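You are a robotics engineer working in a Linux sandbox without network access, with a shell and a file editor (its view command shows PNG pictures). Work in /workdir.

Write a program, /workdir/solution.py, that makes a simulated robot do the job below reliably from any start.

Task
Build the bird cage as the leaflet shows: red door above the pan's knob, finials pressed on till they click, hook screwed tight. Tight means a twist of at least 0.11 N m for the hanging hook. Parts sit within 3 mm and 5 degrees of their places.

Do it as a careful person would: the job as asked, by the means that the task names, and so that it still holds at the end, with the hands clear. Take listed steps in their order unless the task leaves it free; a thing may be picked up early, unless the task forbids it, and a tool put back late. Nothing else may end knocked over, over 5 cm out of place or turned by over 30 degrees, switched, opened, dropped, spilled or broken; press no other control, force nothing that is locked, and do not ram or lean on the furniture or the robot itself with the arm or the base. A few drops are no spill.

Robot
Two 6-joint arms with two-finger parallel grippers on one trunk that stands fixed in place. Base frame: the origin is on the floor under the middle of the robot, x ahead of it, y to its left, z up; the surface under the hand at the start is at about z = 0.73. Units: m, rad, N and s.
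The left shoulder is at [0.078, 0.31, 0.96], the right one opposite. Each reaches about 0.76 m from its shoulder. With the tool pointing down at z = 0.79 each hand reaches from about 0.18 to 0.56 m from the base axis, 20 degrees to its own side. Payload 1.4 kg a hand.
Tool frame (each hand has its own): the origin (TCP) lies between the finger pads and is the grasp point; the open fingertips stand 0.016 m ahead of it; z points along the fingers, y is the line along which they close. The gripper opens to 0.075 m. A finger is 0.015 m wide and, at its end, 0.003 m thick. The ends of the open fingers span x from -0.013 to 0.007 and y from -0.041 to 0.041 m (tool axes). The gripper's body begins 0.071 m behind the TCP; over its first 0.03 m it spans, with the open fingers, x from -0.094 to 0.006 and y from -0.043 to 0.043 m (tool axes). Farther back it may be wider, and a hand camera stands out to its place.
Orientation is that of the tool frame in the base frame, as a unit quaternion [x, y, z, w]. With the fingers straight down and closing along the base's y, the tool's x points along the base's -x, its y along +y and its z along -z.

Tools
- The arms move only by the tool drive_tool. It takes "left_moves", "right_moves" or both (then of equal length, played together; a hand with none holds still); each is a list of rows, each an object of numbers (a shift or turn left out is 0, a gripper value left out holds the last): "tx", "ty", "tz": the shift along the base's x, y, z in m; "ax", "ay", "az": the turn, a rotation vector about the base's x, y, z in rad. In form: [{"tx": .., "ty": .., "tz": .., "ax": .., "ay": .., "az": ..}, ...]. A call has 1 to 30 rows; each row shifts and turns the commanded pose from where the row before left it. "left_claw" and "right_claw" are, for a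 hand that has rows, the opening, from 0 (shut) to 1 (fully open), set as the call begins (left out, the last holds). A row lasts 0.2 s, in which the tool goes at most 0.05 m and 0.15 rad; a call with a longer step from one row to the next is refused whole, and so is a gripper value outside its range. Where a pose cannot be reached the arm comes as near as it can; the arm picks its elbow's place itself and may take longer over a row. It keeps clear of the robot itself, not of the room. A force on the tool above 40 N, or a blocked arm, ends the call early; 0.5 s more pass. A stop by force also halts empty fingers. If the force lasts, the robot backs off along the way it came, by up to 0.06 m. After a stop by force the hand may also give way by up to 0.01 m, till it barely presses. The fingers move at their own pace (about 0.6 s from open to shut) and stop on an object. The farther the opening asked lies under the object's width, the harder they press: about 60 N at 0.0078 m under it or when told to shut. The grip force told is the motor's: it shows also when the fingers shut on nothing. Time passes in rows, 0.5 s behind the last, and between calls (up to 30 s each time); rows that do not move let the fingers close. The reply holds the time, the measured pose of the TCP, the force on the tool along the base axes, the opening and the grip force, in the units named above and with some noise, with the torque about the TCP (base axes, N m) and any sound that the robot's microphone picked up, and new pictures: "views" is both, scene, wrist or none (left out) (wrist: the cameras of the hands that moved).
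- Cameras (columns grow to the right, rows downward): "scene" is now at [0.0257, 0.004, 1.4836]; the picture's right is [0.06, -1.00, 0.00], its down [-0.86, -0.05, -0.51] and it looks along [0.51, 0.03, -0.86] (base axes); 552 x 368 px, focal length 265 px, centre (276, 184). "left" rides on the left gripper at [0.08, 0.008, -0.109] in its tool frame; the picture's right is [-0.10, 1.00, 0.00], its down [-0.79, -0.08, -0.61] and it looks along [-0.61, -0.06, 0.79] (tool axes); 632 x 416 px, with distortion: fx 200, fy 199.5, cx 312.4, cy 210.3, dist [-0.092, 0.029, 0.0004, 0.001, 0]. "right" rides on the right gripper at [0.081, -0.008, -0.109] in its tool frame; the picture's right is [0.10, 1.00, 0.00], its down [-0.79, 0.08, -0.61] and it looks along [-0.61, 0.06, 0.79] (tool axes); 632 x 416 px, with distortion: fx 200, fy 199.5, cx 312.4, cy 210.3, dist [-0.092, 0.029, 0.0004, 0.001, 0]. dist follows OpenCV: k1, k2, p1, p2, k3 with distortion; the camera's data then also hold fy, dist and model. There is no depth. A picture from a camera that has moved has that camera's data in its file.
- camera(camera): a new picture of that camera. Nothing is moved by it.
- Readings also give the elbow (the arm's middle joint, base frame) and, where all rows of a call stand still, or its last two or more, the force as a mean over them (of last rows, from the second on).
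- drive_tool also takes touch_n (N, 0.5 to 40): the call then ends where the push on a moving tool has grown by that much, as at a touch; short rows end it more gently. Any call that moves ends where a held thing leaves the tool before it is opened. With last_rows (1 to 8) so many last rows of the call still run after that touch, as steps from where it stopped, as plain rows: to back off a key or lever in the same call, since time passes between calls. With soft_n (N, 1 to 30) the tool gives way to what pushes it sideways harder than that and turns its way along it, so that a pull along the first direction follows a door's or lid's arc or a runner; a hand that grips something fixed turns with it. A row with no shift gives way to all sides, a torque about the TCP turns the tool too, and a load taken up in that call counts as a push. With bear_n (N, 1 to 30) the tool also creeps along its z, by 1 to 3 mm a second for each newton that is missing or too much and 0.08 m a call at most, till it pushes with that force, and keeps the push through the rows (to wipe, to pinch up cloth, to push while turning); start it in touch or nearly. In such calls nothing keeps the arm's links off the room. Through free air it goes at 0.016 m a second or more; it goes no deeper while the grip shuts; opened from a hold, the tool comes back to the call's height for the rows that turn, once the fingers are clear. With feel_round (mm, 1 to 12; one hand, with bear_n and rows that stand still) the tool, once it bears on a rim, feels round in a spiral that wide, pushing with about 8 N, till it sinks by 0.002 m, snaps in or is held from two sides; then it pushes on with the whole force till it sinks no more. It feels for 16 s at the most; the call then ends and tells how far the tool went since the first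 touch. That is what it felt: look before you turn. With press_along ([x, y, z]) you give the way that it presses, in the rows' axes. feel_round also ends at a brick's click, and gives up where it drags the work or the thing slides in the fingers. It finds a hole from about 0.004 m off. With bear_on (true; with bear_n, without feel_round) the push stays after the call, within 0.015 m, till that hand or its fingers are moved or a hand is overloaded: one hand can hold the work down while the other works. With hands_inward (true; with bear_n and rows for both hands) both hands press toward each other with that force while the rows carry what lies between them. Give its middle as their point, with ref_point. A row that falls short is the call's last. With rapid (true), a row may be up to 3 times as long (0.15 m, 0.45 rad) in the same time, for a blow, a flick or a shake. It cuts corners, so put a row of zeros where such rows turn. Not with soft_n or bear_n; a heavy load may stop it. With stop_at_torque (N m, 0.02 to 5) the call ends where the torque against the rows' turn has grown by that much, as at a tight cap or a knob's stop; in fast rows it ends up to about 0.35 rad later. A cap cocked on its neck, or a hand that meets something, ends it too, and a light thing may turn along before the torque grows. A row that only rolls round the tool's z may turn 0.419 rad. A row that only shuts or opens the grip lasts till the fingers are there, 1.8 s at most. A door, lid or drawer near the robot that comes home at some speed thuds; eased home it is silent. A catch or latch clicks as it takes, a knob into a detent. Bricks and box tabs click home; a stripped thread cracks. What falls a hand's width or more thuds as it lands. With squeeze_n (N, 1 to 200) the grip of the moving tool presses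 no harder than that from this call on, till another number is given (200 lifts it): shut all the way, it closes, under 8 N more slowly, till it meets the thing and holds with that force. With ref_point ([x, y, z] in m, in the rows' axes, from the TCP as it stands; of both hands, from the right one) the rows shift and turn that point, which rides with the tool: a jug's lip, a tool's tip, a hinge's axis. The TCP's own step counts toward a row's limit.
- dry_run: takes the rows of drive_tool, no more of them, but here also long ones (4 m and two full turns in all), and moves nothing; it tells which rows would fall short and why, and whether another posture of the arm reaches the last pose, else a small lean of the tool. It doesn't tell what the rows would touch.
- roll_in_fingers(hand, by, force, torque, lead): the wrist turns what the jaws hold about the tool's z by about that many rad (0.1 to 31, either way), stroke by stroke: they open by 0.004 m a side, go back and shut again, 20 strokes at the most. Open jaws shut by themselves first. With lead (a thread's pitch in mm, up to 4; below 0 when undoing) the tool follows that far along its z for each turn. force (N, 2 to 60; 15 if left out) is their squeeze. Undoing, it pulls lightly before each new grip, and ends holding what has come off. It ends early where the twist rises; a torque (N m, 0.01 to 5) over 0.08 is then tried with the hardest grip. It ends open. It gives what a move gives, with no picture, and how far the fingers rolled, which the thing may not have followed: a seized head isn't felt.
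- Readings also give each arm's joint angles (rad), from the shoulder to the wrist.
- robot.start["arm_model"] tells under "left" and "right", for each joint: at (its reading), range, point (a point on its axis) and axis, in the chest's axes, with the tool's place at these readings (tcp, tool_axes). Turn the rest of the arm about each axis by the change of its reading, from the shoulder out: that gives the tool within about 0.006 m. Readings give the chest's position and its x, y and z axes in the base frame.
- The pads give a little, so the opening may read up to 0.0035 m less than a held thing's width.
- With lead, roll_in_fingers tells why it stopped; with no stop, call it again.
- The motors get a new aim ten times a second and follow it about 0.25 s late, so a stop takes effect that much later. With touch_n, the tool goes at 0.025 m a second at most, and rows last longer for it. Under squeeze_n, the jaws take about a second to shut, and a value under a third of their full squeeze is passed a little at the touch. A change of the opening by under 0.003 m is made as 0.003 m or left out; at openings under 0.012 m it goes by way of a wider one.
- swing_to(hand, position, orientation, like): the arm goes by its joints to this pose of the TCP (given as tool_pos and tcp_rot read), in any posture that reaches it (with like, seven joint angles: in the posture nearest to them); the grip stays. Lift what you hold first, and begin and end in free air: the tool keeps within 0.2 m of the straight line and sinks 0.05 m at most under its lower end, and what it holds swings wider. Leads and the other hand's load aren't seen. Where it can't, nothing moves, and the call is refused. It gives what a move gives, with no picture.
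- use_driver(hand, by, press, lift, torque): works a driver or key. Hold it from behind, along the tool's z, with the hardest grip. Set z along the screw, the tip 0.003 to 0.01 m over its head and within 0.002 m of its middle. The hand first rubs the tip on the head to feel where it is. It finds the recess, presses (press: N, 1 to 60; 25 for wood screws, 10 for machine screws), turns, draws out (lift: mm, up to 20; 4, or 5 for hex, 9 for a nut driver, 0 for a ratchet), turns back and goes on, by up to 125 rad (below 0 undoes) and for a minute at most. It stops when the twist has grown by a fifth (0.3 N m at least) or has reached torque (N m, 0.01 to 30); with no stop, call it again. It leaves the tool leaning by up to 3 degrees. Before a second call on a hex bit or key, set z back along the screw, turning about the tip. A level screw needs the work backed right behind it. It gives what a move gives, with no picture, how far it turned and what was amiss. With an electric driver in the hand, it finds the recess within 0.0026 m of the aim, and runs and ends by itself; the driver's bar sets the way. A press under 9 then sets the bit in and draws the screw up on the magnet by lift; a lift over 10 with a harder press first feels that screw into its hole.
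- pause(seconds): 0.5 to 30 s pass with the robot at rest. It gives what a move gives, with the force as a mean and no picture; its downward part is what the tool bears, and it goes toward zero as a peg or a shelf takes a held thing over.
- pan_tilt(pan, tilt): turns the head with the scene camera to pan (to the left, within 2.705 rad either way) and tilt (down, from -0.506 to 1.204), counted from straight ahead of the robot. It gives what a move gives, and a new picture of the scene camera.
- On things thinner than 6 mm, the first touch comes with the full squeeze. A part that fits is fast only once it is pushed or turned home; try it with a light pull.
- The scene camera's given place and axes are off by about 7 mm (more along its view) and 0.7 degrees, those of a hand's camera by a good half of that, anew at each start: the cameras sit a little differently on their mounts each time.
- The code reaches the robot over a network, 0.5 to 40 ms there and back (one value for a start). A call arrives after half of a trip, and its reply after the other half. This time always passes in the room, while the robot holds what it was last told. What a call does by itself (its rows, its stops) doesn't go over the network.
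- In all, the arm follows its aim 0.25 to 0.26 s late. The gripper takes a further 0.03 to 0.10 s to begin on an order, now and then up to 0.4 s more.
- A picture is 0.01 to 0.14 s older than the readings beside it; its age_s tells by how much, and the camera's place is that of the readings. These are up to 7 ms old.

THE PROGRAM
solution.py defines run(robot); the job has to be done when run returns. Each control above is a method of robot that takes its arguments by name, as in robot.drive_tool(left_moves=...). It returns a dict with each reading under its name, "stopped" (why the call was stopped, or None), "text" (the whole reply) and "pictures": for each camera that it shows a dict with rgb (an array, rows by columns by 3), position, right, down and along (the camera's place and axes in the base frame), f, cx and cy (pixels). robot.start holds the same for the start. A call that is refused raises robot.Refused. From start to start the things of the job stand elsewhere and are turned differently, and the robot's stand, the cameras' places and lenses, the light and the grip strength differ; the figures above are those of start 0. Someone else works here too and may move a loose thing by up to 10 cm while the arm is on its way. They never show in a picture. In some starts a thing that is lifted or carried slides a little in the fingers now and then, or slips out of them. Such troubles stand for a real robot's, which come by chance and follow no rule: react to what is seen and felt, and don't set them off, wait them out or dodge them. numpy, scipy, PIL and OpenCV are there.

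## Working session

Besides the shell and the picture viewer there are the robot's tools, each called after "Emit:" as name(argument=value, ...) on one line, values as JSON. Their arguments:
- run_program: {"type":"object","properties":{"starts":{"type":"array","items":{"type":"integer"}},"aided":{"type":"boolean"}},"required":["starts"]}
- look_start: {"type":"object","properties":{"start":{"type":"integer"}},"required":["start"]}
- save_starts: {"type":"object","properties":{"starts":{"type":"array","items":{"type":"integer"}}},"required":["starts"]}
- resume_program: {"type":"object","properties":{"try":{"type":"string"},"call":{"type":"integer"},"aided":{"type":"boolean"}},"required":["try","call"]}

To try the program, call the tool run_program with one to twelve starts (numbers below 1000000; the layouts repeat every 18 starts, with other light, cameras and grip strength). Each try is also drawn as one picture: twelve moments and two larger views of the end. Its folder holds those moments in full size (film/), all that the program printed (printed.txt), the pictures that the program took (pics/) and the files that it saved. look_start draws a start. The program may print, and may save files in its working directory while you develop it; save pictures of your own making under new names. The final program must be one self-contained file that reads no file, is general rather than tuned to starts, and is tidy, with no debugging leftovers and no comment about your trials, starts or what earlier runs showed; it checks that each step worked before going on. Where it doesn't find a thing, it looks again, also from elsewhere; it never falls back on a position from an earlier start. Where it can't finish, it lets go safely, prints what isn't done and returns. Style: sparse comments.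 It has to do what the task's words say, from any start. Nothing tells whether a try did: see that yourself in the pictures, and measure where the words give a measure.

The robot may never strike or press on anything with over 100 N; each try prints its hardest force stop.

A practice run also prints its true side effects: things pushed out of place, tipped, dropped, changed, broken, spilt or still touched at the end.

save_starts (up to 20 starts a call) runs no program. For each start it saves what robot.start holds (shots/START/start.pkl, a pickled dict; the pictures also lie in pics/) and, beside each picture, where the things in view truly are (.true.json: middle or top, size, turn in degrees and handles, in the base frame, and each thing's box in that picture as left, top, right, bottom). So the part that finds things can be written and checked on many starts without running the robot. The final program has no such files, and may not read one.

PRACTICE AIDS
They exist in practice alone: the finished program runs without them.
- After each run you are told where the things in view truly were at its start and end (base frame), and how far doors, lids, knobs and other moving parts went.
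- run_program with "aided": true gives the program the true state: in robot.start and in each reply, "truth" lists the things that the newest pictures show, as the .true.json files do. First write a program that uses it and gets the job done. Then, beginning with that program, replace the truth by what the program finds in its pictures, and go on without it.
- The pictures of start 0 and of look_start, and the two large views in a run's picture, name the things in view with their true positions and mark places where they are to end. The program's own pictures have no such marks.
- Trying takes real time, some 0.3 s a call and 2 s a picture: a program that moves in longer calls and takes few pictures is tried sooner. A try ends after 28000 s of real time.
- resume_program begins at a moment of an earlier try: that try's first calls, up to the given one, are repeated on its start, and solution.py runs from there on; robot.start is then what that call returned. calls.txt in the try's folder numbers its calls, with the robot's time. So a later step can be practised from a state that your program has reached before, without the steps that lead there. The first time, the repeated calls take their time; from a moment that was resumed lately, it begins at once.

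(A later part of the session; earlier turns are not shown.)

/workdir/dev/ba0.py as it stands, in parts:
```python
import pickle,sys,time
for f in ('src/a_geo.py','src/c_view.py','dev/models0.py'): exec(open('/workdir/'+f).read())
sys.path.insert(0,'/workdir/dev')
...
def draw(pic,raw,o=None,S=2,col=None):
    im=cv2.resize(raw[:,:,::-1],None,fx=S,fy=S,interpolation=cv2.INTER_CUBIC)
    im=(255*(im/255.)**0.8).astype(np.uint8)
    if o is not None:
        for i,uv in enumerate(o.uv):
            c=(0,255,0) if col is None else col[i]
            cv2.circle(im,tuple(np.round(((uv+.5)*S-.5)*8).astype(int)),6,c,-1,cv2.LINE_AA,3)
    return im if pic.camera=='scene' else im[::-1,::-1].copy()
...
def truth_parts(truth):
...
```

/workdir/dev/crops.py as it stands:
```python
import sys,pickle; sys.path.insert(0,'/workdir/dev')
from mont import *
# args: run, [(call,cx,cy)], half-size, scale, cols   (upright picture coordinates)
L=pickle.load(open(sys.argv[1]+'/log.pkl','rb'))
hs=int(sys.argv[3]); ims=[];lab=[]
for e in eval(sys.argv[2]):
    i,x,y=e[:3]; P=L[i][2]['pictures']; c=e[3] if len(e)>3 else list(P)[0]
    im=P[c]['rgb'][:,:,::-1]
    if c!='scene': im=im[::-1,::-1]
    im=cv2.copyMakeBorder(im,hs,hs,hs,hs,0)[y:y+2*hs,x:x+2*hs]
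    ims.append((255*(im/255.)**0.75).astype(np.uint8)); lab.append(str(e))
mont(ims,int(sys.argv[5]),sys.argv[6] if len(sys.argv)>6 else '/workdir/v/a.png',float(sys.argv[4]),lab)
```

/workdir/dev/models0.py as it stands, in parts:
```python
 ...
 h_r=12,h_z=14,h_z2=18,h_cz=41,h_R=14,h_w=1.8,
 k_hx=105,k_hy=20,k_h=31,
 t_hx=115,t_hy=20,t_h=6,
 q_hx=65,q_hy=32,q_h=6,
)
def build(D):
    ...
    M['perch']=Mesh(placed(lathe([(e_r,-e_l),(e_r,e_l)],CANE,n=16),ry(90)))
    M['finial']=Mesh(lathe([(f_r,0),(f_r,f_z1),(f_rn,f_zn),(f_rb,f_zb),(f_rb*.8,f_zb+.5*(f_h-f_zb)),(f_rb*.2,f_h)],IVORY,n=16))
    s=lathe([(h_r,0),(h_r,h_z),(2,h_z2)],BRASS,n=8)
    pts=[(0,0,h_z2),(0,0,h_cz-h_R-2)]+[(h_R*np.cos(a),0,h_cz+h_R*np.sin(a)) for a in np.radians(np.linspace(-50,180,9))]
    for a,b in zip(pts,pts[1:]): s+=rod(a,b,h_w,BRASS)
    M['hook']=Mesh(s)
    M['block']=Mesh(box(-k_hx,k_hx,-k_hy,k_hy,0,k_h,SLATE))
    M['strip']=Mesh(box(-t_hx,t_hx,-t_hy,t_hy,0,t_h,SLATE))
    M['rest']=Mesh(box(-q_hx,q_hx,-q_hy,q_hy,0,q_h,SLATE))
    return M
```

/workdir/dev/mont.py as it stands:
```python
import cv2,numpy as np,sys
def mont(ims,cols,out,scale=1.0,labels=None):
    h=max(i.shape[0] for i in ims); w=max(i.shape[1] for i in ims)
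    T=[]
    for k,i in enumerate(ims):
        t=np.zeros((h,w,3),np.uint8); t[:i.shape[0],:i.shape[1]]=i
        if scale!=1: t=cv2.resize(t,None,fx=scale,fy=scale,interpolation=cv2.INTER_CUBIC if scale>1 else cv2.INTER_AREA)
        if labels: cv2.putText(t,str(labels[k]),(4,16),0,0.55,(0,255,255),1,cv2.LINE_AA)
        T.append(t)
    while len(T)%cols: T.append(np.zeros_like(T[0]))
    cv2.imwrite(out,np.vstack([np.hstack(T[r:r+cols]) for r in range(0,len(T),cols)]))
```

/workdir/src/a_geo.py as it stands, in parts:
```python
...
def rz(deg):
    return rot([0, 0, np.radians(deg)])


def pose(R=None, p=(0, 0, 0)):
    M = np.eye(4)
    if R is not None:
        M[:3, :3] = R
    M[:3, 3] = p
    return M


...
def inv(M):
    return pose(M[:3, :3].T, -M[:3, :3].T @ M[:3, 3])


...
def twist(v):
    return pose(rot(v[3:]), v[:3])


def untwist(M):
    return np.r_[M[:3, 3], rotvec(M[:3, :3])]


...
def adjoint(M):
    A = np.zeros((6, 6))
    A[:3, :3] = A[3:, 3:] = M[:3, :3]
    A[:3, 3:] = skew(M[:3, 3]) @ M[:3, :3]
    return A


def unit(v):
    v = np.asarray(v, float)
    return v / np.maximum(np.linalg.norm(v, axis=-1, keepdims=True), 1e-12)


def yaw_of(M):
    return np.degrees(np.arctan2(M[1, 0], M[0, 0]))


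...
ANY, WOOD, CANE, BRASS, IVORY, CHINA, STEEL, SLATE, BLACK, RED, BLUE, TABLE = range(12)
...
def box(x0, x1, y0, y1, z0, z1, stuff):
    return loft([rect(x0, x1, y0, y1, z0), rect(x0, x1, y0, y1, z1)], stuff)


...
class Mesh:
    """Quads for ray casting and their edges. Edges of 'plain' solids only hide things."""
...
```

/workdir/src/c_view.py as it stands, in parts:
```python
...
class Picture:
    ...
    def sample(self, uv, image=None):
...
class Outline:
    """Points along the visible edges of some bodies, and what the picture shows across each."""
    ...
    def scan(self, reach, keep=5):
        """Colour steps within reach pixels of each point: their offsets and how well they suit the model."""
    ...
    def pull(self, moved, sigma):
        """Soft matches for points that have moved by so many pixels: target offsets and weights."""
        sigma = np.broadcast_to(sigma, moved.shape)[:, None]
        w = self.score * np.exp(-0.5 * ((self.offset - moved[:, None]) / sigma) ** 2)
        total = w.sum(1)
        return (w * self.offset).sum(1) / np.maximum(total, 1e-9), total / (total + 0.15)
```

View /workdir/v/a.png

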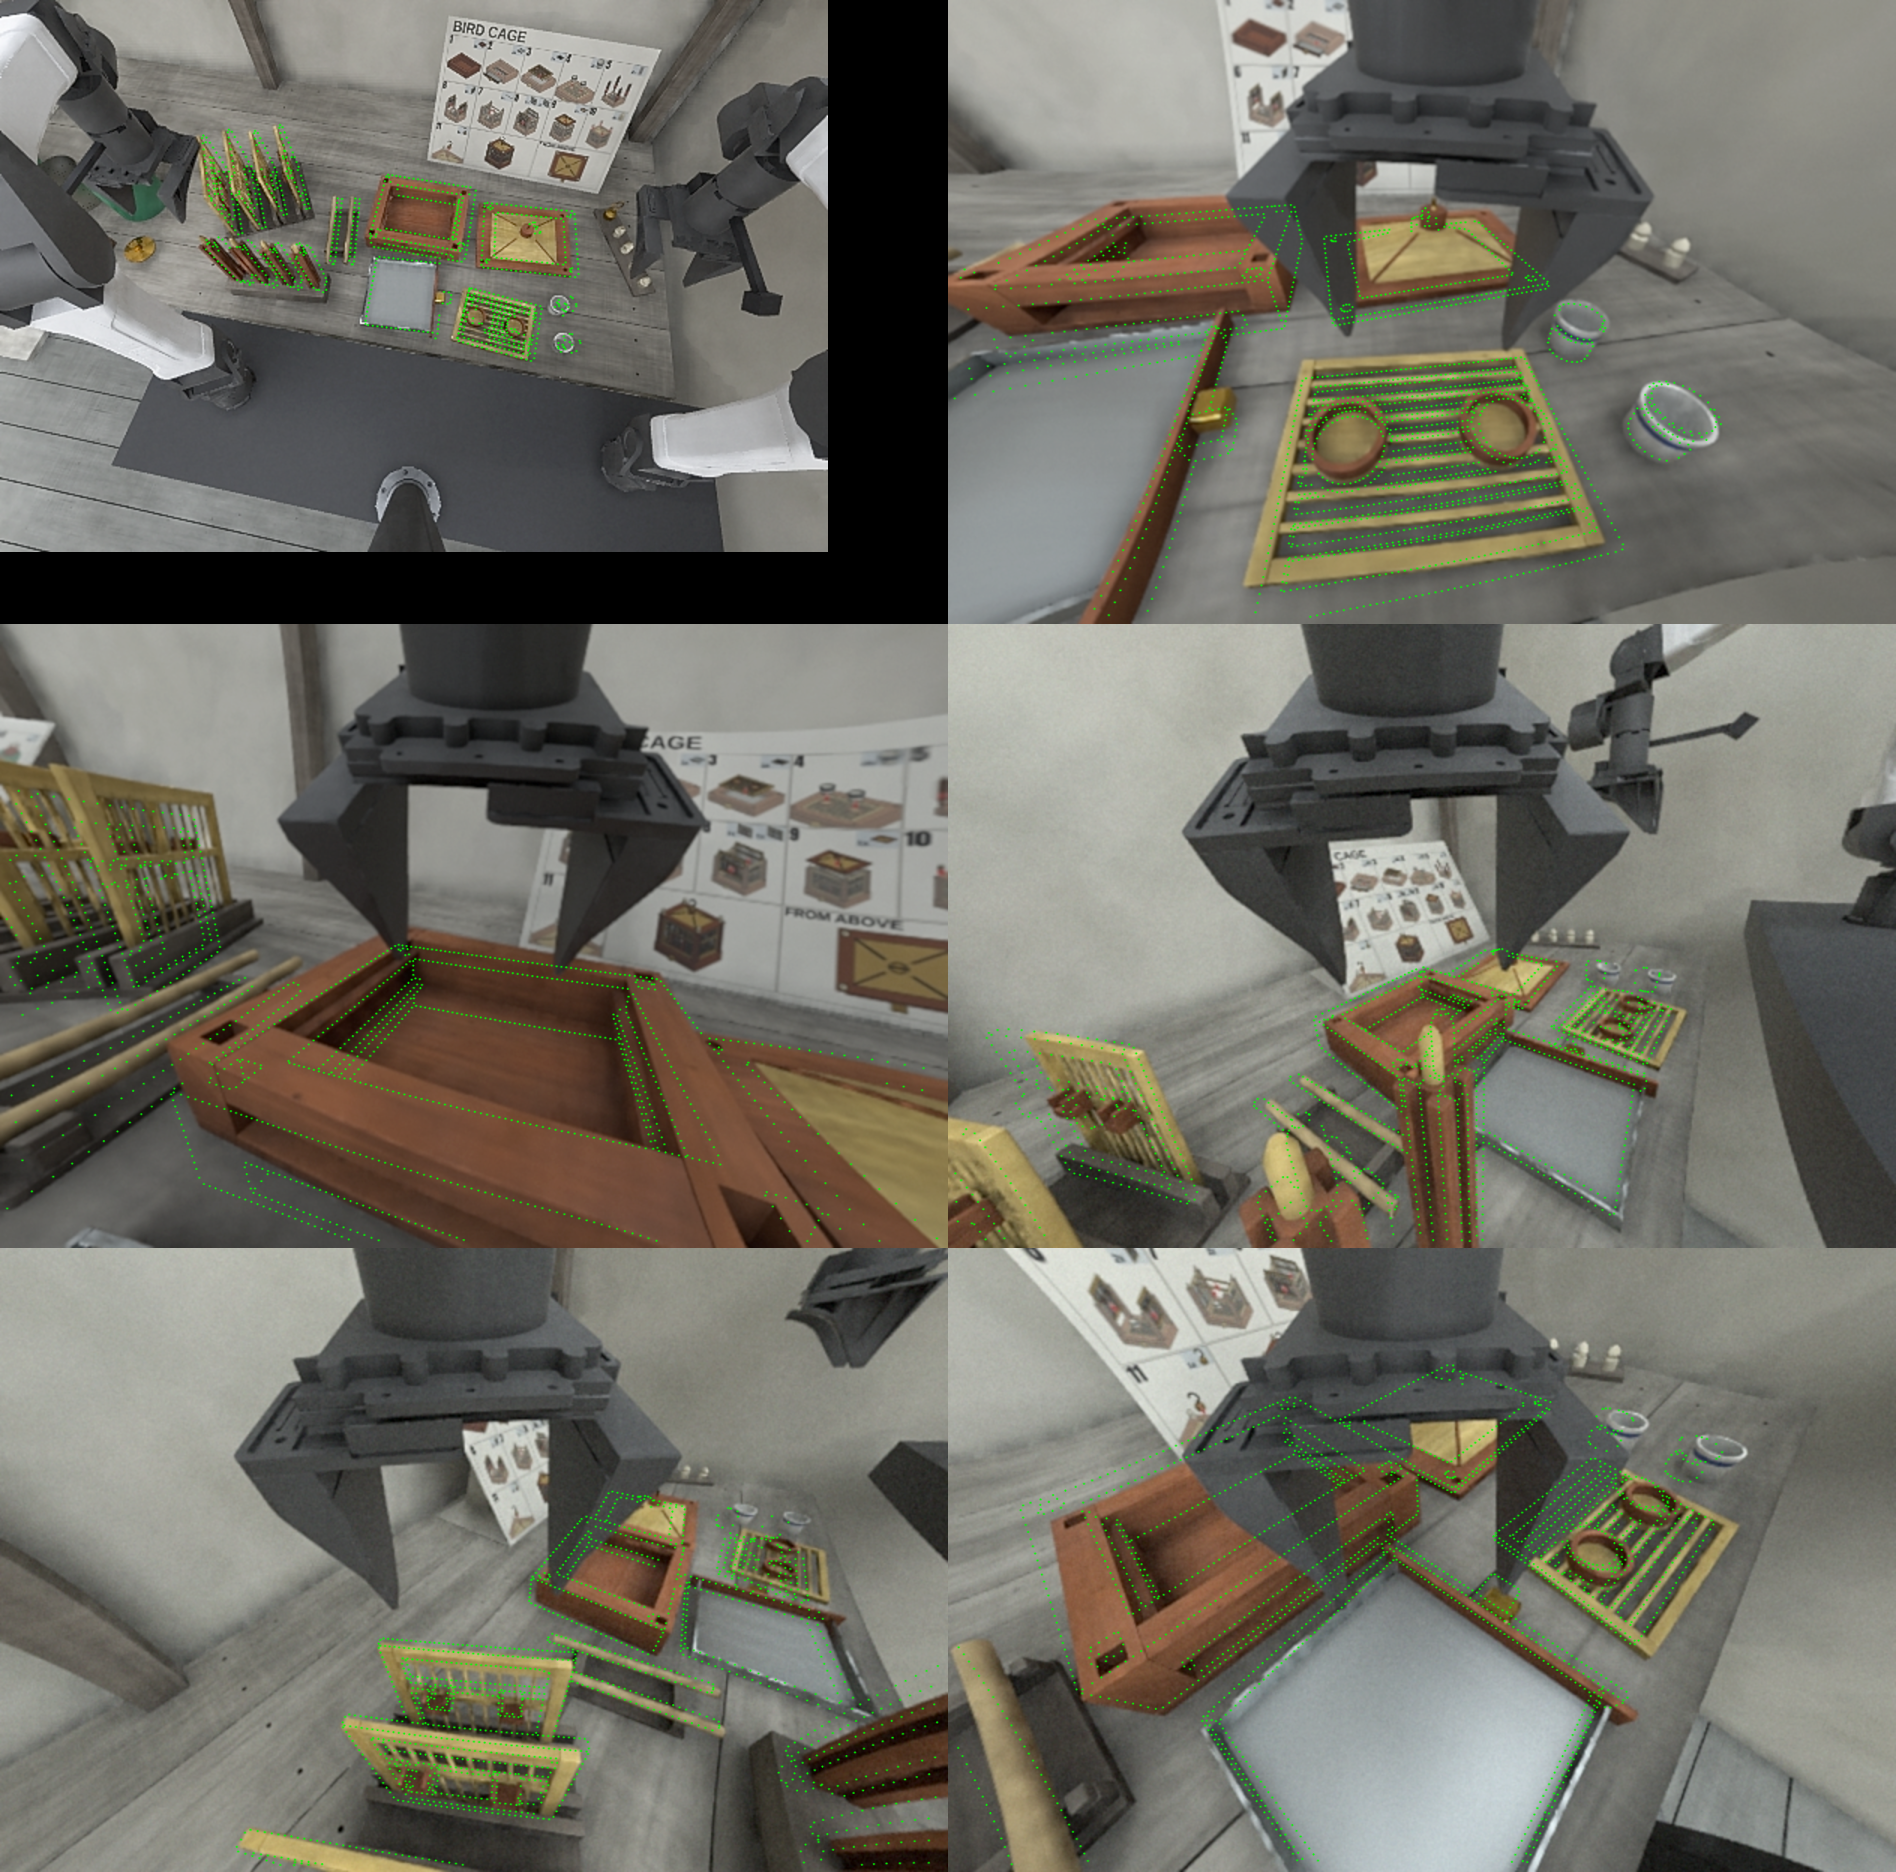

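```bash
cd /workdir; cat >> src/c_view.py <<'EOF'

    def merit(self, moved, sigma):
        w = self.score * np.exp(-0.5 * ((self.offset - moved[..., None]) / sigma) ** 2)
        return np.log1p(w.max(-1) / 0.15)

    def settle(self, A, z, sigmas, noise=2.0):
        """Robust fit of whitened unknowns z, which move the points by A z pixels."""
        for sigma in sigmas:
            target, w = self.pull(A @ z, sigma)
            w = w / (noise * max(sigma, 1)) ** 2
            z = np.linalg.solve((A.T * w) @ A + np.eye(len(z)), (A.T * w) @ target)
        return z

    def search(self, A, tries=4000):
        """Like settle, but from the best of many guesses drawn from the prior."""
        pick = np.random.default_rng(0).permutation(len(A))[:400]
        _, size, modes = np.linalg.svd(A[pick], full_matrices=False)
        spread = size / np.sqrt(len(pick))
        modes = modes[:max(1, min(8, (spread > 0.7).sum()))]
        sigma = float(np.clip(spread[0] / 5, 1.2, 3.5))
        grid = np.arange(-70, 71, dtype=float)
        table = self.merit(grid[:, None] + np.zeros(len(A)), sigma).T[pick].astype(np.float32)
        rng, B = np.random.default_rng(1), A[pick] @ modes.T
        Z = rng.normal(size=(tries, len(modes))) * 1.2
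        Z[0] = 0
        for jitter in (0.35, 0.15, 0):
            cell = np.clip(np.rint(Z @ B.T).astype(int) + 70, 0, 140)
            value = table[np.arange(len(pick)), cell].sum(1) * 0.15 - 0.5 * (Z ** 2).sum(1)
            Z = Z[np.argsort(-value)[:60]]
            if jitter:
                Z = np.r_[Z, np.repeat(Z, 25, 0) + rng.normal(size=(25 * len(Z), len(modes))) * jitter]
        starts = [np.zeros(A.shape[1])] + [z @ modes for z in Z[:1]] + [z @ modes for z in Z[5::12]]
        ends = [self.settle(A, z, (sigma, sigma, 2, 1.5, 1.2)) for z in starts]
        weight = 0.15 * len(pick) / len(A)
        return max(ends, key=lambda z: self.merit(A @ z, 1.2).sum() * weight - 0.5 * z @ z)
EOF
cat > dev/ba1.py <<'EOF'
exec(open('/workdir/dev/ba0.py').read().split("if __name__")[0])
L=pickle.load(open('runs/004_start1/log.pkl','rb'))
M=build(D); P=truth_parts(L[0][2]['truth'])
V=[]
for i,(n,k,o) in enumerate(L):
    for c,d in o.get('pictures',{}).items():
        if c!='scene' and i not in (5,6,10,11): V.append(dict(i=i,c=c,d=d,pic=Picture(c,d)))
mask={}
for c in ('left','right'):
    g=np.percentile([v['pic'].rgb.mean(2) for v in V if v['c']==c],85,axis=0)
    m=(g<0.72); m[:170]=0; mask[c]=cv2.dilate(m.astype(np.uint8),np.ones((7,7)))
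for v in V:
    pic=v['pic']; C=pic.read.copy(); z=np.zeros(6)
    S=np.diag([.008,.008,.008,.04,.04,.04])
    for it,reach in enumerate((50,20,6,4)):
        o=Outline(pic,[(M[n],inv(C)@X) for n,X in P],range(len(P))); o.scan(reach,keep=10)
        o.score*=(pic.sample(o.uv,mask[v['c']])==0)[:,None]
        A=-o.gain@S*(1,.4,.3,.3)[it]
        z=o.search(A) if it<2 else o.settle(A,np.zeros(6),(2,1.5,1.2,1))
        C=C@twist(S@z*(1,.4,.3,.3)[it])
    v['C']=C; t,w=o.pull(A@z,1)
    e=untwist(inv(pic.read)@C)
    print(v['i'],v['c'],len(w),(w>.5).mean().round(2),(e[:3]*1000).round(1),np.degrees(e[3:]).round(1))
pickle.dump((V,P,D,mask),open('dev/ba.pkl','wb'))
EOF
time python3 dev/ba1.py
```

```text
0 right 1304 0.75 [-10.1  -2.6  -1. ] [-0.2  4.1 -0.5]
0 left 1651 0.71 [-6.   2.3 -1.2] [-0.3  2.7  0.1]
1 right 1972 0.64 [-11.9  -2.3   1.6] [-0.1  4.  -0.5]
2 right 1010 0.72 [-8.3  1.1 -2.5] [ 2.2  3.  -1.9]
3 right 1245 0.73 [-10.9  -2.9   1.8] [ 1.8  4.1 -2.1]
4 right 1330 0.69 [-9.9 -2.6  0.8] [ 1.7  3.9 -2. ]
7 right 2509 0.5 [-13.8  -4.1   0.9] [ 0.   3.5 -0.8]
8 right 2210 0.7 [-10.4   3.3  -0.7] [ 2.9  2.9 -2.1]
9 right 2426 0.66 [-12.3   1.2   0.4] [ 2.8  3.  -2.1]
12 right 1900 0.6 [-6.5 -9.9  0.1] [-1.6  2.3 -1.9]
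13 right 1792 0.45 [-16.4  -4.    0.3] [ 0.9  3.6 -0.8]
14 right 2371 0.62 [-12.3   1.5   1.5] [ 2.8  2.5 -2.5]
15 right 2142 0.59 [-14.3  -3.3  -1.3] [ 2.4  3.  -2.4]
16 right 1250 0.62 [-14.8  -6.   -4.3] [ 1.1  4.1 -2. ]
17 right 1361 0.54 [-11.5  -7.2  -5.3] [-0.6  3.6 -1.2]
18 right 1641 0.58 [-11.  -14.3  -3.1] [-2.2  3.2 -1.1]
19 right 1382 0.59 [-16.   -2.7   0.8] [ 2.7  3.7 -2.6]
20 right 1563 0.56 [-15.9  -6.4  -3.4] [ 1.2  4.1 -2.1]
21 right 1482 0.56 [-12.6  -7.5  -5.8] [-0.4  3.6 -1.3]
22 right 496 0.83 [-8.9  7.   0.8] [ 3.6  2.4 -2.4]
23 right 501 0.78 [-14.6   0.8   2.6] [ 2.9  3.4 -1.7]
24 right 946 0.71 [-12.8  -4.4  -1.9] [ 0.7  4.  -1.7]
25 right 1203 0.61 [-11.9  -6.9  -2.5] [-1.3  3.5 -1.1]
26 right 1688 0.55 [ -9.4 -11.2  -1.9] [-2.5  2.6 -1.5]
27 right 57 0.88 [-4.5 -2.2 -3.3] [ 1.3  1.5 -3.1]
28 right 101 0.83 [-14.5  -0.4  -7.4] [ 1.1  2.7 -1.8]
29 right 220 0.86 [-12.8  -2.   -0.5] [ 1.5  4.1 -1.1]
30 right 694 0.8 [-10.5  -6.5  -1.2] [-1.5  3.5 -1. ]
31 right 1078 0.62 [ -9.3 -10.3  -2.8] [-2.6  2.6 -1.3]
32 right 72 0.58 [-7.3 -6.6  2.3] [ 0.7  2.8 -1.7]
33 right 230 0.76 [-10.4  -2.3  -3.1] [ 0.7  3.8 -1.2]
34 right 1302 0.74 [-10.8  -2.4  -0.7] [-0.2  4.1 -0.4]
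36 left 2219 0.71 [-9.7  1.5  1.5] [-1.3  3.   0.1]
37 left 1213 0.68 [-9.9  5.   1.5] [0.6 3.1 0.5]
38 left 1473 0.78 [-10.    4.   -0.4] [-0.2  2.7  0.7]
39 left 1395 0.81 [-8.3  2.2 -1.4] [-1.7  2.8 -0.3]
40 left 1503 0.8 [-6.5  0.8 -0.3] [-2.5  2.1 -1.6]
41 left 1244 0.78 [-4.9  0.2  0.1] [-2.4  1.3 -1.6]
44 left 1441 0.78 [-6.1  1.  -0. ] [-2.2  2.4 -1.1]
46 left 1610 0.67 [-11.5   2.8   2. ] [-1.1  3.1  0.2]
47 left 1103 0.62 [-9.5 10.  -1.3] [ 1.6  2.9 -0.1]
50 left 1234 0.54 [-8.4  4.5 -1. ] [-1.9  2.2 -1.1]
51 left 1535 0.43 [-6.8  0.7 -0.2] [-2.2  1.3 -1.4]
53 left 1510 0.66 [-9.8  8.9  0.6] [1.4 2.4 0. ]
54 left 1497 0.72 [-9.6  7.9 -0.5] [0.8 2.5 0.1]
55 left 1113 0.63 [-7.4  4.1 -0.6] [-1.8  2.4 -1.4]
56 left 1083 0.64 [-7.7 -3.7  1.6] [-2.8  1.8 -1. ]
57 left 1945 0.68 [-8.6  6.3 -0.4] [ 0.9  2.3 -0.1]
58 left 1312 0.62 [-9.4  6.  -2.4] [ 0.4  2.6 -0.1]
59 left 975 0.7 [-5.7  4.  -0.3] [-1.8  2.3 -1.6]
60 left 819 0.65 [-4.3 -6.2 -1.3] [-4.1  1.1 -1.3]
62 left 1307 0.67 [-10.   10.4   2.7] [2.  2.9 0.3]
63 left 1103 0.76 [-11.5   7.5   1.7] [0.8 2.8 0.6]
64 left 771 0.81 [-10.2   6.5   0.4] [-0.6  2.7  0.1]
65 left 873 0.69 [-10.1   3.7   0.2] [-1.6  2.6 -0.6]
66 left 1288 0.65 [-9.3 -1.5 -1.1] [-2.5  1.5 -1. ]
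68 left 1875 0.64 [-10.1   2.7   3.9] [-1.1  3.4  0.4]
69 left 1264 0.78 [-8.2 11.4  2.3] [2.4 2.8 0.2]
70 left 1176 0.72 [-9.5  5.6  0.7] [-0.9  2.7  0.3]
71 left 1631 0.68 [-8.8  3.1  0.8] [-2.1  2.4 -0.5]
72 left 2017 0.63 [-8.4 -0.5 -0.4] [-2.6  1.5 -0.8]
74 left 1636 0.71 [-6.1  2.7 -1.4] [-0.3  2.8  0.2]
real	0m19.875s
user	0m36.413s
sys	0m0.566s
```

```bash
cd /workdir; cat > dev/pick.py <<'EOF'
exec(open('/workdir/dev/ba0.py').read().split("if __name__")[0])
V,P,D,mask=pickle.load(open('dev/ba.pkl','rb'))
def ray(i,x,y):
    v=[v for v in V if v['i']==i][0]; p=v['pic']
    K=np.array([[p.f[0],0,p.c[0]],[0,p.f[1],p.c[1]],[0,0,1]])
    xy=cv2.undistortPointsIter(np.array([[[631.-x,415.-y]]]),K,p.dist,None,None,(3,50,1e-6))[0,0]
    return v['C'][:3,3],v['C'][:3,:3]@np.r_[xy,1]
def at(i,x,y,z):
    o,d=ray(i,x,y); return (o+d*(z-o[2])/d[2]).round(4)
EOF
python3 -c "
exec(open('dev/pick.py').read())
print('finials',[at(1,x,y+130,.738) for x,y in ((469,33),(484,53),(503,77),(527,108))], at(1,516,134,.736))
print('strip',at(1,513,263,.736),at(1,566,259,.736),at(30,356-14,130+176,.736),at(31,382,130+200,.736),at(31,355,130+170,.736))
print('hook',at(30,359,130+198,.738),at(31,351,130+205,.738))
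print('fin',at(30,347,130+252,.738),at(31,311,130+249,.738))
print('block',at(44,206,110+252,.761),at(44,378,110+285,.761),at(44,384,110+262,.761),at(47,462,110+224,.761),at(47,497,110+216,.761))
print('rest',at(47,233,110+221,.736),at(47,386,110+247,.736),at(47,379,110+160,.736))
print('rack',at(50,64,110+186,.738),at(50,262,110+171,.738),at(50,280,110+135,.738))
"; python3 dev/crops.py runs/004_start1 "[(50,170,250),(47,310,310),(44,295,350),(53,315,340),(55,240,330),(51,290,330)]" 100 3 3
```

```text
finials [array([ 0.5293, -0.3632,  0.738 ]), array([ 0.4952, -0.3782,  0.738 ]), array([ 0.4619, -0.3945,  0.738 ]), array([ 0.4267, -0.4109,  0.738 ])] [ 0.6342 -0.4399  0.736 ]
strip [ 0.3945 -0.3949  0.736 ] [ 0.4154 -0.4393  0.736 ] [ 0.6021 -0.3222  0.736 ] [ 0.6171 -0.3609  0.736 ] [ 0.6103 -0.3239  0.736 ]
hook [ 0.5875 -0.3513  0.738 ] [ 0.5876 -0.3531  0.738 ]
fin [ 0.5404 -0.3692  0.738 ] [ 0.542  -0.3687  0.738 ]
block [0.2501 0.4349 0.761 ] [0.2766 0.2352 0.761 ] [0.303  0.2289 0.761 ] [0.3247 0.2442 0.761 ] [0.3012 0.2319 0.761 ]
rest [0.4865 0.2865 0.736 ] [0.368  0.2649 0.736 ] [0.3825 0.192  0.736 ]
rack [0.3645 0.486  0.738 ] [0.4577 0.3178 0.738 ] [0.5315 0.3495 0.738 ]
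```

View /workdir/v/a.png

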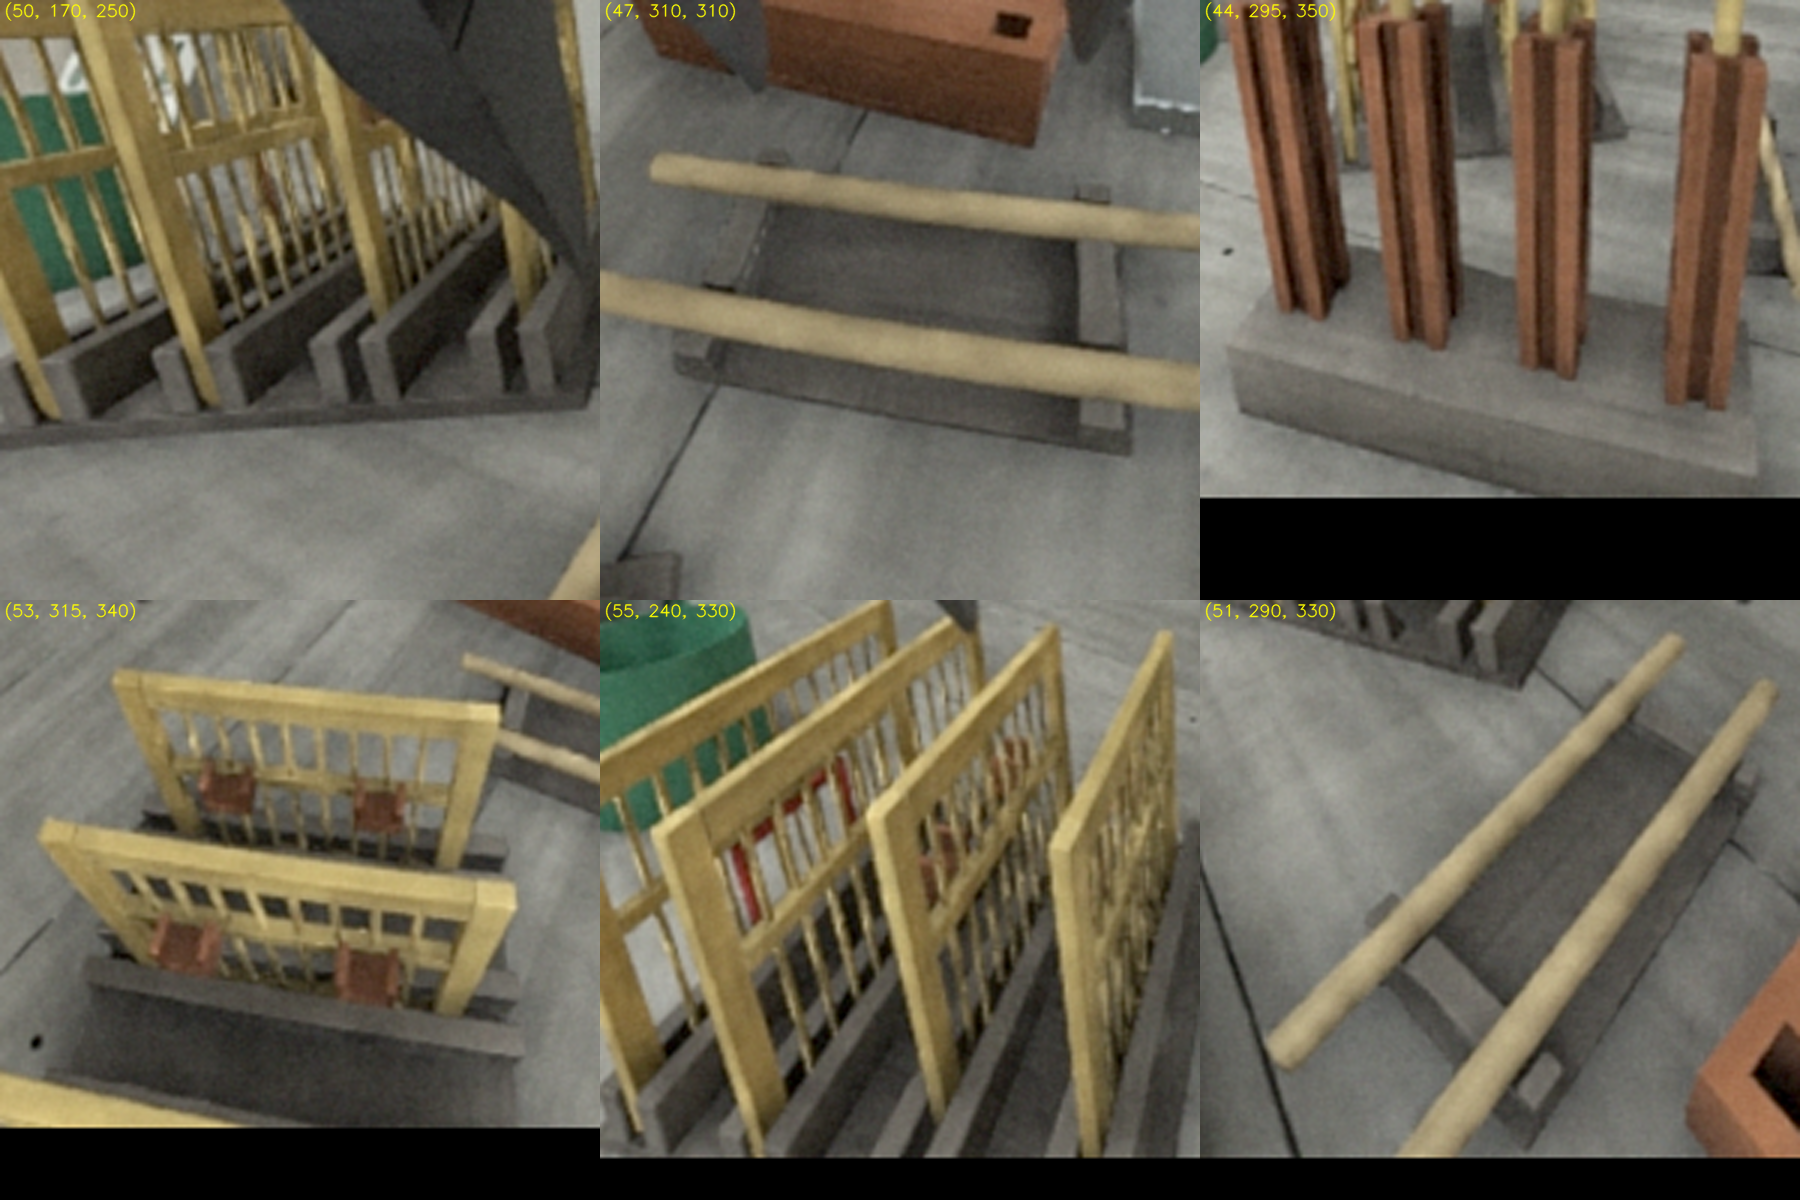

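```bash
cd /workdir; python3 - <<'EOF'
s=open('dev/models0.py').read()
s=s.replace(" q_hx=65,q_hy=32,q_h=6,\n"," q_hx=62,q_hy=36,q_h=6,q_w=10,q_z=21,q_n=6,q_p=20,\n a_hx=80,a_hy=96,a_h=8,a_g=4,a_w=10,a_z=33,a_p=52,n_bp=13,n_br=1.4,s_bp=12,\n")
s=s.replace("    M['rest']=Mesh(box(-q_hx,q_hx,-q_hy,q_hy,0,q_h,SLATE))\n","""    s=box(-q_hx,q_hx,-q_hy,q_hy,0,q_h,SLATE)
    for a in (-1,1):
        for y0,y1 in ((-q_hy,-q_p-q_n),(q_n-q_p,q_p-q_n),(q_p+q_n,q_hy)): s+=box(a*q_hx,a*(q_hx-q_w),y0,y1,q_h,q_z,SLATE)
    M['rest']=Mesh(s)
    s=box(-a_hx,a_hx,-a_hy,a_hy,0,a_h,SLATE)
    for i in range(4):
        for a in (-1,1): s+=box(-a_hx,a_hx,(i-1.5)*a_p+a*a_g,(i-1.5)*a_p+a*a_w,a_h,a_z,SLATE)
    M['rack']=Mesh(s)
""")
s=s.replace("k_hx=105,k_hy=20,k_h=31","k_hx=104,k_hy=20,k_h=31").replace("t_hx=115,t_hy=20,t_h=6","t_hx=112,t_hy=22,t_h=6")
open('dev/models0.py','w').write(s)
EOF
cat > dev/ba2.py <<'EOF'
exec(open('/workdir/dev/ba0.py').read().split("if __name__")[0])
import os
D0=dict(D)
if len(sys.argv)>2:
    V,P,D1,mask,P0=pickle.load(open('dev/ba2.pkl','rb')); D={k:D1.get(k,D0[k]) for k in D0}; D.update(eval(sys.argv[2]))
else:
    V,P,_,mask=pickle.load(open('dev/ba.pkl','rb'))
    d=unit([0.5875-.4267,-.352+.415,0]); a=np.degrees(np.arctan2(d[1],d[0]))+2
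    S0=pose(rz(a),[.507,-.382,.73])
    P+=[['strip',S0],['hook',pose(rz(-60),[.5875,-.352,.736])]]+[['finial',pose(None,np.array([.541,-.369,.736])-i*.0385*unit([.9,.42,0]))] for i in range(4)]
    P+=[['block',pose(rz(-85),[.2795,.335,.73])],['rest',pose(rz(10),[.4315,.246,.73])],['rack',pose(rz(29),[.4865,.4455,.73])]]
    P0=[X.copy() for n,X in P]
keys=list(D); nV,nP,nD=len(V),len(P),len(keys)
FIX=dict(b_hx=103,b_hy=83,b_h=46,r_hx=103,r_hy=83,g_hx=76,g_hy=58,l_hx=83.5,s_hx=63.5,n_h=139,o_h=193,e_l=86,c_h=30,p_bx=85)
for it in range(int(sys.argv[1])):
    sg=max(1.0,(4,3,3,2.5,2,2,1.5,1.5)[it] if it<8 and len(sys.argv)==2 else (2,1.5,1)[min(it,2)])
    M=build(D); dE={}
    for j,k in enumerate(keys):
        M2=build({**D,k:D[k]+.05}) if it==0 else None
        if it==0:
            for n in M:
                if M2[n].edges.shape==M[n].edges.shape:
                    e=(M2[n].edges-M[n].edges)/.05
                    if np.abs(e).max()>1e-9: dE[n,j]=e
    if it==0: DE=dE
    N=6*nV+6*nP+nD+8; H=np.zeros((N,N)); g=np.zeros(N); tot=0; rs=0
    for vi,v in enumerate(V):
        pic=v['pic']; B=[(M[n],inv(v['C'])@X) for n,X in P]
        o=Outline(pic,B,range(nP),2.5); o.scan(2.5*sg+1)
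        o.score*=(pic.sample(o.uv,mask[v['c']])==0)[:,None]
        t,w=o.pull(np.zeros(len(o.uv)),sg); w=w/(sg*3)**2
        J=np.zeros((len(t),N)); J[:,6*vi:6*vi+6]=-o.gain
        for b,(n,X) in enumerate(P):
            s=np.flatnonzero(o.body==b)
            if not len(s): continue
            J[s,6*nV+6*b:6*nV+6*b+6]=o.gain[s]@adjoint(B[b][1])
            gl=o.gain[s,:3]@B[b][1][:3,:3]
            for (n2,j),e in DE.items():
                if n2==n:
                    ee=e[o.edge[s]]; J[s,6*nV+6*nP+j]=(gl*(ee[:,0]*(1-o.along[s,None])+ee[:,1]*o.along[s,None])).sum(1)
        k=N-8+4*(v['c']=='left'); r=o.uv-pic.c
        J[:,k]=(r*o.normal).sum(1); J[:,k+1]=o.normal[:,0]; J[:,k+2]=o.normal[:,1]
        xy=o.P[:,:2]/o.P[:,2:]; J[:,k+3]=(xy*o.normal).sum(1)*(xy**2).sum(1)*200
        H+=(J.T*w)@J; g+=(J.T*w)@t; tot+=w.sum(); rs+=(w*t*t).sum(); v['o']=(o.uv,t,w*(sg*3)**2)
    pr=np.r_[np.tile([.01]*3+[.05]*3,nV),np.ones(6*nP),np.full(nD,1.5),[1e-6,1e-4,1e-4,1e-6]*2]; mean=np.zeros(N)
    for b,(n,X) in enumerate(P):
        s=slice(6*nV+6*b,6*nV+6*b+6)
        pr[s]=[.0004,.0004,.0002,.002,.002,.006] if n in('base','roof','grate','cup') else [.004,.004,.002,.02,.02,.05] if n in('post','long','short','perch','pan') else [.01,.01,.0005 if n not in('finial','hook') else .002,.003,.003,.5]
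        mean[s]=untwist(inv(X)@P0[b])
    for k,x in FIX.items(): j=6*nV+6*nP+keys.index(k); pr[j]=.15; mean[j]=x-D[k]
    Hp=H+np.diag(1/pr**2); x=np.linalg.solve(Hp,g+mean/pr**2); sd=np.sqrt(np.diag(np.linalg.inv(Hp)))
    for vi,v in enumerate(V): v['C']=v['C']@twist(x[6*vi:6*vi+6])
    for b in range(nP): P[b][1]=P[b][1]@twist(x[6*nV+6*b:6*nV+6*b+6])
    for j,k in enumerate(keys): D[k]+=x[6*nV+6*nP+j]
    print(it,sg,round(tot*(sg*3)**2),np.sqrt(rs/tot).round(3),flush=True)
pr[-8:]=[.01,1,1,.01]*2; print('intr',np.linalg.solve(H+np.diag(1/pr**2),g+mean/pr**2)[-8:].round(4))
print('  '.join(f'{k}={D[k]:.1f}({sd[6*nV+6*nP+j]:.1f})' for j,k in enumerate(keys)))
for (n,X),X0 in zip(P,P0): e=untwist(inv(X0)@X); print(n,X[:3,3].round(4),round(yaw_of(X),1),(e[:3]*1000).round(1),np.degrees(e[3:]).round(1))
pickle.dump((V,P,D,mask,P0),open('dev/ba2.pkl','wb'))
EOF
cat > dev/bashow.py <<'EOF'
exec(open('/workdir/dev/ba0.py').read().split("if __name__")[0])
V,P,D,mask,P0=pickle.load(open('dev/ba2.pkl','rb')); ims=[]; S=int(sys.argv[3]); hw,hh=eval(sys.argv[2])
for i,x,y in eval(sys.argv[1]):
    v=[v for v in V if v['i']==i][0]; uv,t,w=v['o']
    class o: pass
    o.uv=uv; im=draw(v['pic'],v['d']['rgb'],o,S,[(0,255,0) if a>.5 else (255,0,255) for a in w])
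    im=cv2.copyMakeBorder(im,hh*S,hh*S,hw*S,hw*S,0); ims.append(im[y*S:(y+2*hh)*S,x*S:(x+2*hw)*S])
mont(ims,int(sys.argv[4]),'v/a.png')
EOF
time python3 dev/ba2.py 14; python3 dev/bashow.py "[(8,300,310),(19,260,310),(17,310,310),(24,400,290),(29,300,310),(38,220,310),(53,330,310),(70,260,310)]" "(155,80)" 3 2
```

```text
0 4 79403 1.412
1 3 76482 0.96
2 3 76905 0.899
3 2.5 75249 0.767
4 2 73352 0.664
5 2 73854 0.637
6 1.5 71353 0.575
7 1.5 71834 0.551
8 1.0 68017 0.496
9 1.0 68470 0.474
10 1.0 68645 0.464
11 1.0 68766 0.459
12 1.0 68839 0.456
13 1.0 68805 0.454
intr [ 3.00e-04 -6.89e-02 -1.05e-01 -1.00e-04 -2.00e-04 -4.50e-03 -6.74e-02
  0.00e+00]
b_hx=103.2(0.1)  b_hy=82.9(0.1)  b_h=45.4(0.1)  b_ix=77.1(0.1)  b_iy=59.2(0.1)  b_floor=7.2(0.2)  b_slot=27.2(0.2)  b_px=90.1(0.1)  b_py=69.8(0.1)  b_hole=6.2(0.1)  b_lx=71.4(0.1)  b_lz0=28.8(0.2)  b_lz1=35.2(0.2)  p_hx=73.8(0.1)  p_y0=-70.8(0.9)  p_y1=69.1(0.9)  p_h=14.1(0.2)  p_t=0.6(0.1)  p_bx=85.0(0.1)  p_bt=4.5(0.1)  p_bz0=-0.6(0.2)  p_bz1=17.6(0.2)  p_kx=10.2(0.2)  p_ky=-93.5(0.9)  p_kz0=2.8(0.4)  p_kz1=14.5(0.3)  g_hx=76.2(0.1)  g_hy=58.2(0.1)  g_t=5.5(0.1)  g_fx=8.9(0.1)  g_fy=7.7(0.1)  g_bw=1.8(0.0)  g_bp=13.1(0.0)  g_bz=4.5(0.1)  g_cx=40.0(0.1)  g_ro=20.7(0.1)  g_ri=16.8(0.1)  g_z0=6.8(0.5)  g_z1=15.9(0.1)  g_rd=23.1(0.2)  r_hx=103.0(0.1)  r_hy=83.0(0.1)  r_t=8.2(0.1)  r_px=72.3(0.1)  r_py=60.1(0.1)  r_ap=32.5(0.7)  r_br=13.9(0.2)  r_bz=46.8(0.3)  r_sr=2.4(0.2)  r_sz=57.5(0.7)  r_hr=4.6(0.2)  c_r0=15.5(0.1)  c_r1=18.5(0.1)  c_r2=17.7(0.1)  c_z1=27.6(0.3)  c_h=29.9(0.1)  c_ri=16.6(0.1)  c_b0=19.8(0.3)  c_b1=24.3(0.3)  o_w=10.7(0.0)  o_g=3.8(0.1)  o_c=6.0(0.2)  o_z0=31.8(0.5)  o_z1=171.3(0.3)  o_pr=3.9(0.1)  o_pz=188.8(0.7)  o_h=193.0(0.1)  o_pt=2.0(0.2)  o_tw=5.0(1.5)  l_hx=83.5(0.1)  s_hx=63.5(0.1)  n_t=2.9(0.0)  n_h=139.0(0.1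)  n_st=9.9(0.1)  n_top=13.4(0.2)  n_bot=14.3(0.9)  n_m0=78.6(0.3)  n_m1=86.0(0.2)  n_mt=2.9(0.1)  s_cx=28.0(0.2)  s_cw=8.6(0.2)  s_ci=6.0(0.3)  s_cy=14.7(0.2)  s_z0=78.4(0.6)  s_z1=86.4(0.6)  s_z2=95.5(0.3)  e_r=4.8(0.1)  e_l=85.9(0.1)  f_r=8.5(0.2)  f_z1=18.5(0.7)  f_rn=5.3(1.1)  f_zn=15.4(1.4)  f_rb=8.1(0.3)  f_zb=21.2(1.0)  f_h=30.0(0.6)  h_r=12.8(0.3)  h_z=14.5(0.6)  h_z2=19.4(1.1)  h_cz=41.7(0.6)  h_R=14.0(0.3)  h_w=2.2(0.2)  k_hx=100.3(0.5)  k_hy=27.0(0.1)  k_h=37.4(0.4)  t_hx=110.0(0.4)  t_hy=24.8(0.2)  t_h=7.0(0.3)  q_hx=59.4(0.2)  q_hy=32.2(0.2)  q_h=4.8(0.4)  q_w=4.6(0.2)  q_z=20.2(0.4)  q_n=5.1(0.3)  q_p=20.7(0.3)  a_hx=85.0(0.3)  a_hy=100.4(0.2)  a_h=7.5(0.3)  a_g=3.9(0.1)  a_w=12.7(0.1)  a_z=31.0(0.3)  a_p=52.2(0.1)  n_bp=13.0(1.5)  n_br=1.4(1.5)  s_bp=12.0(1.5)
base [0.4922 0.0801 0.7299] -90.1 [-0.1  0.2 -0.1] [ 0.1  0.1 -0.1]
pan [0.3092 0.0875 0.7299] 4.1 [ 0.1 -0.  -2.1] [ 0.1 -0.1  0.1]
grate [ 0.2841 -0.114   0.7306] -94.7 [0.  0.1 0.6] [0.1 0.  0.3]
cup [ 0.3397 -0.2368  0.7301] 9.0 [-0.2  0.2  0.1] [-0. -0.  0.]
cup [ 0.261  -0.2465  0.7299] -140.0 [ 0.3  0.4 -0.1] [-0.  0.  0.]
post [0.2729 0.414  0.7358] -84.5 [-1.1 -0.  -0.2] [0.2 0.  0.5]
post [0.2775 0.3623 0.7359] -85.3 [-1.3  0.6 -0.1] [ 0.2  0.1 -0.3]
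post [0.2826 0.3103 0.7358] -88.0 [-1.3  0.7 -0.2] [0.2 0.1 0. ]
post [0.2864 0.2573 0.7357] -79.8 [-0.2  0.4 -0.3] [0.2 0.  0.2]
long [0.45   0.5151 0.7377] 28.7 [ 1.5  0.5 -0.3] [-0.2 -0.1 -0.3]
long [0.475  0.4695 0.7377] 28.7 [ 1.6  0.8 -0.3] [-0.1 -0.1 -0.3]
short [0.5001 0.4239 0.7377] 28.6 [ 1.5  0.4 -0.3] [ 0.  -0.2 -0.4]
short [0.5249 0.3779 0.7377] 28.6 [ 1.5  0.5 -0.3] [-0.  -0.2 -0.4]
perch [0.4284 0.2661 0.7506] 9.7 [ 0.4  0.1 -0.4] [-0.  -0.2 -0.3]
perch [0.4351 0.2265 0.7506] 9.6 [ 0.2  0.4 -0.4] [-0.1 -0.2 -0.4]
roof [ 0.494  -0.1589  0.7297] -85.8 [-0.1 -0.  -0.3] [0.2 0.  0.2]
strip [ 0.508  -0.3809  0.7296] 21.9 [ 1.3  0.6 -0.4] [-0.1 -0.  -1.4]
hook [ 0.5877 -0.3491  0.7372] -67.2 [-2.4  1.7  1.2] [ 0.  -0.  -7.2]
finial [ 0.543  -0.3668  0.737 ] -5.4 [2.  2.2 1. ] [-0.   0.  -5.4]
finial [ 0.504  -0.3825  0.7367] 1.7 [-2.1  2.8  0.7] [-0.   0.   1.7]
finial [ 0.465  -0.3982  0.7367] 3.3 [-6.2  3.4  0.7] [ 0.  -0.   3.3]
finial [ 0.4292 -0.4174  0.7354] -1.7 [-7.1  0.5 -0.6] [-0.  -0.  -1.7]
block [0.2789 0.3356 0.7299] -84.7 [-0.6 -0.5 -0.1] [-0.   0.1  0.3]
rest [0.4316 0.2454 0.7299] 9.8 [ 0.  -0.7 -0.1] [ 0.  -0.1 -0.2]
rack [0.4875 0.4468 0.7299] 28.7 [ 1.5  0.6 -0.1] [-0.  -0.1 -0.3]
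real	1m12.807s
user	2m18.957s
sys	0m1.090s
```

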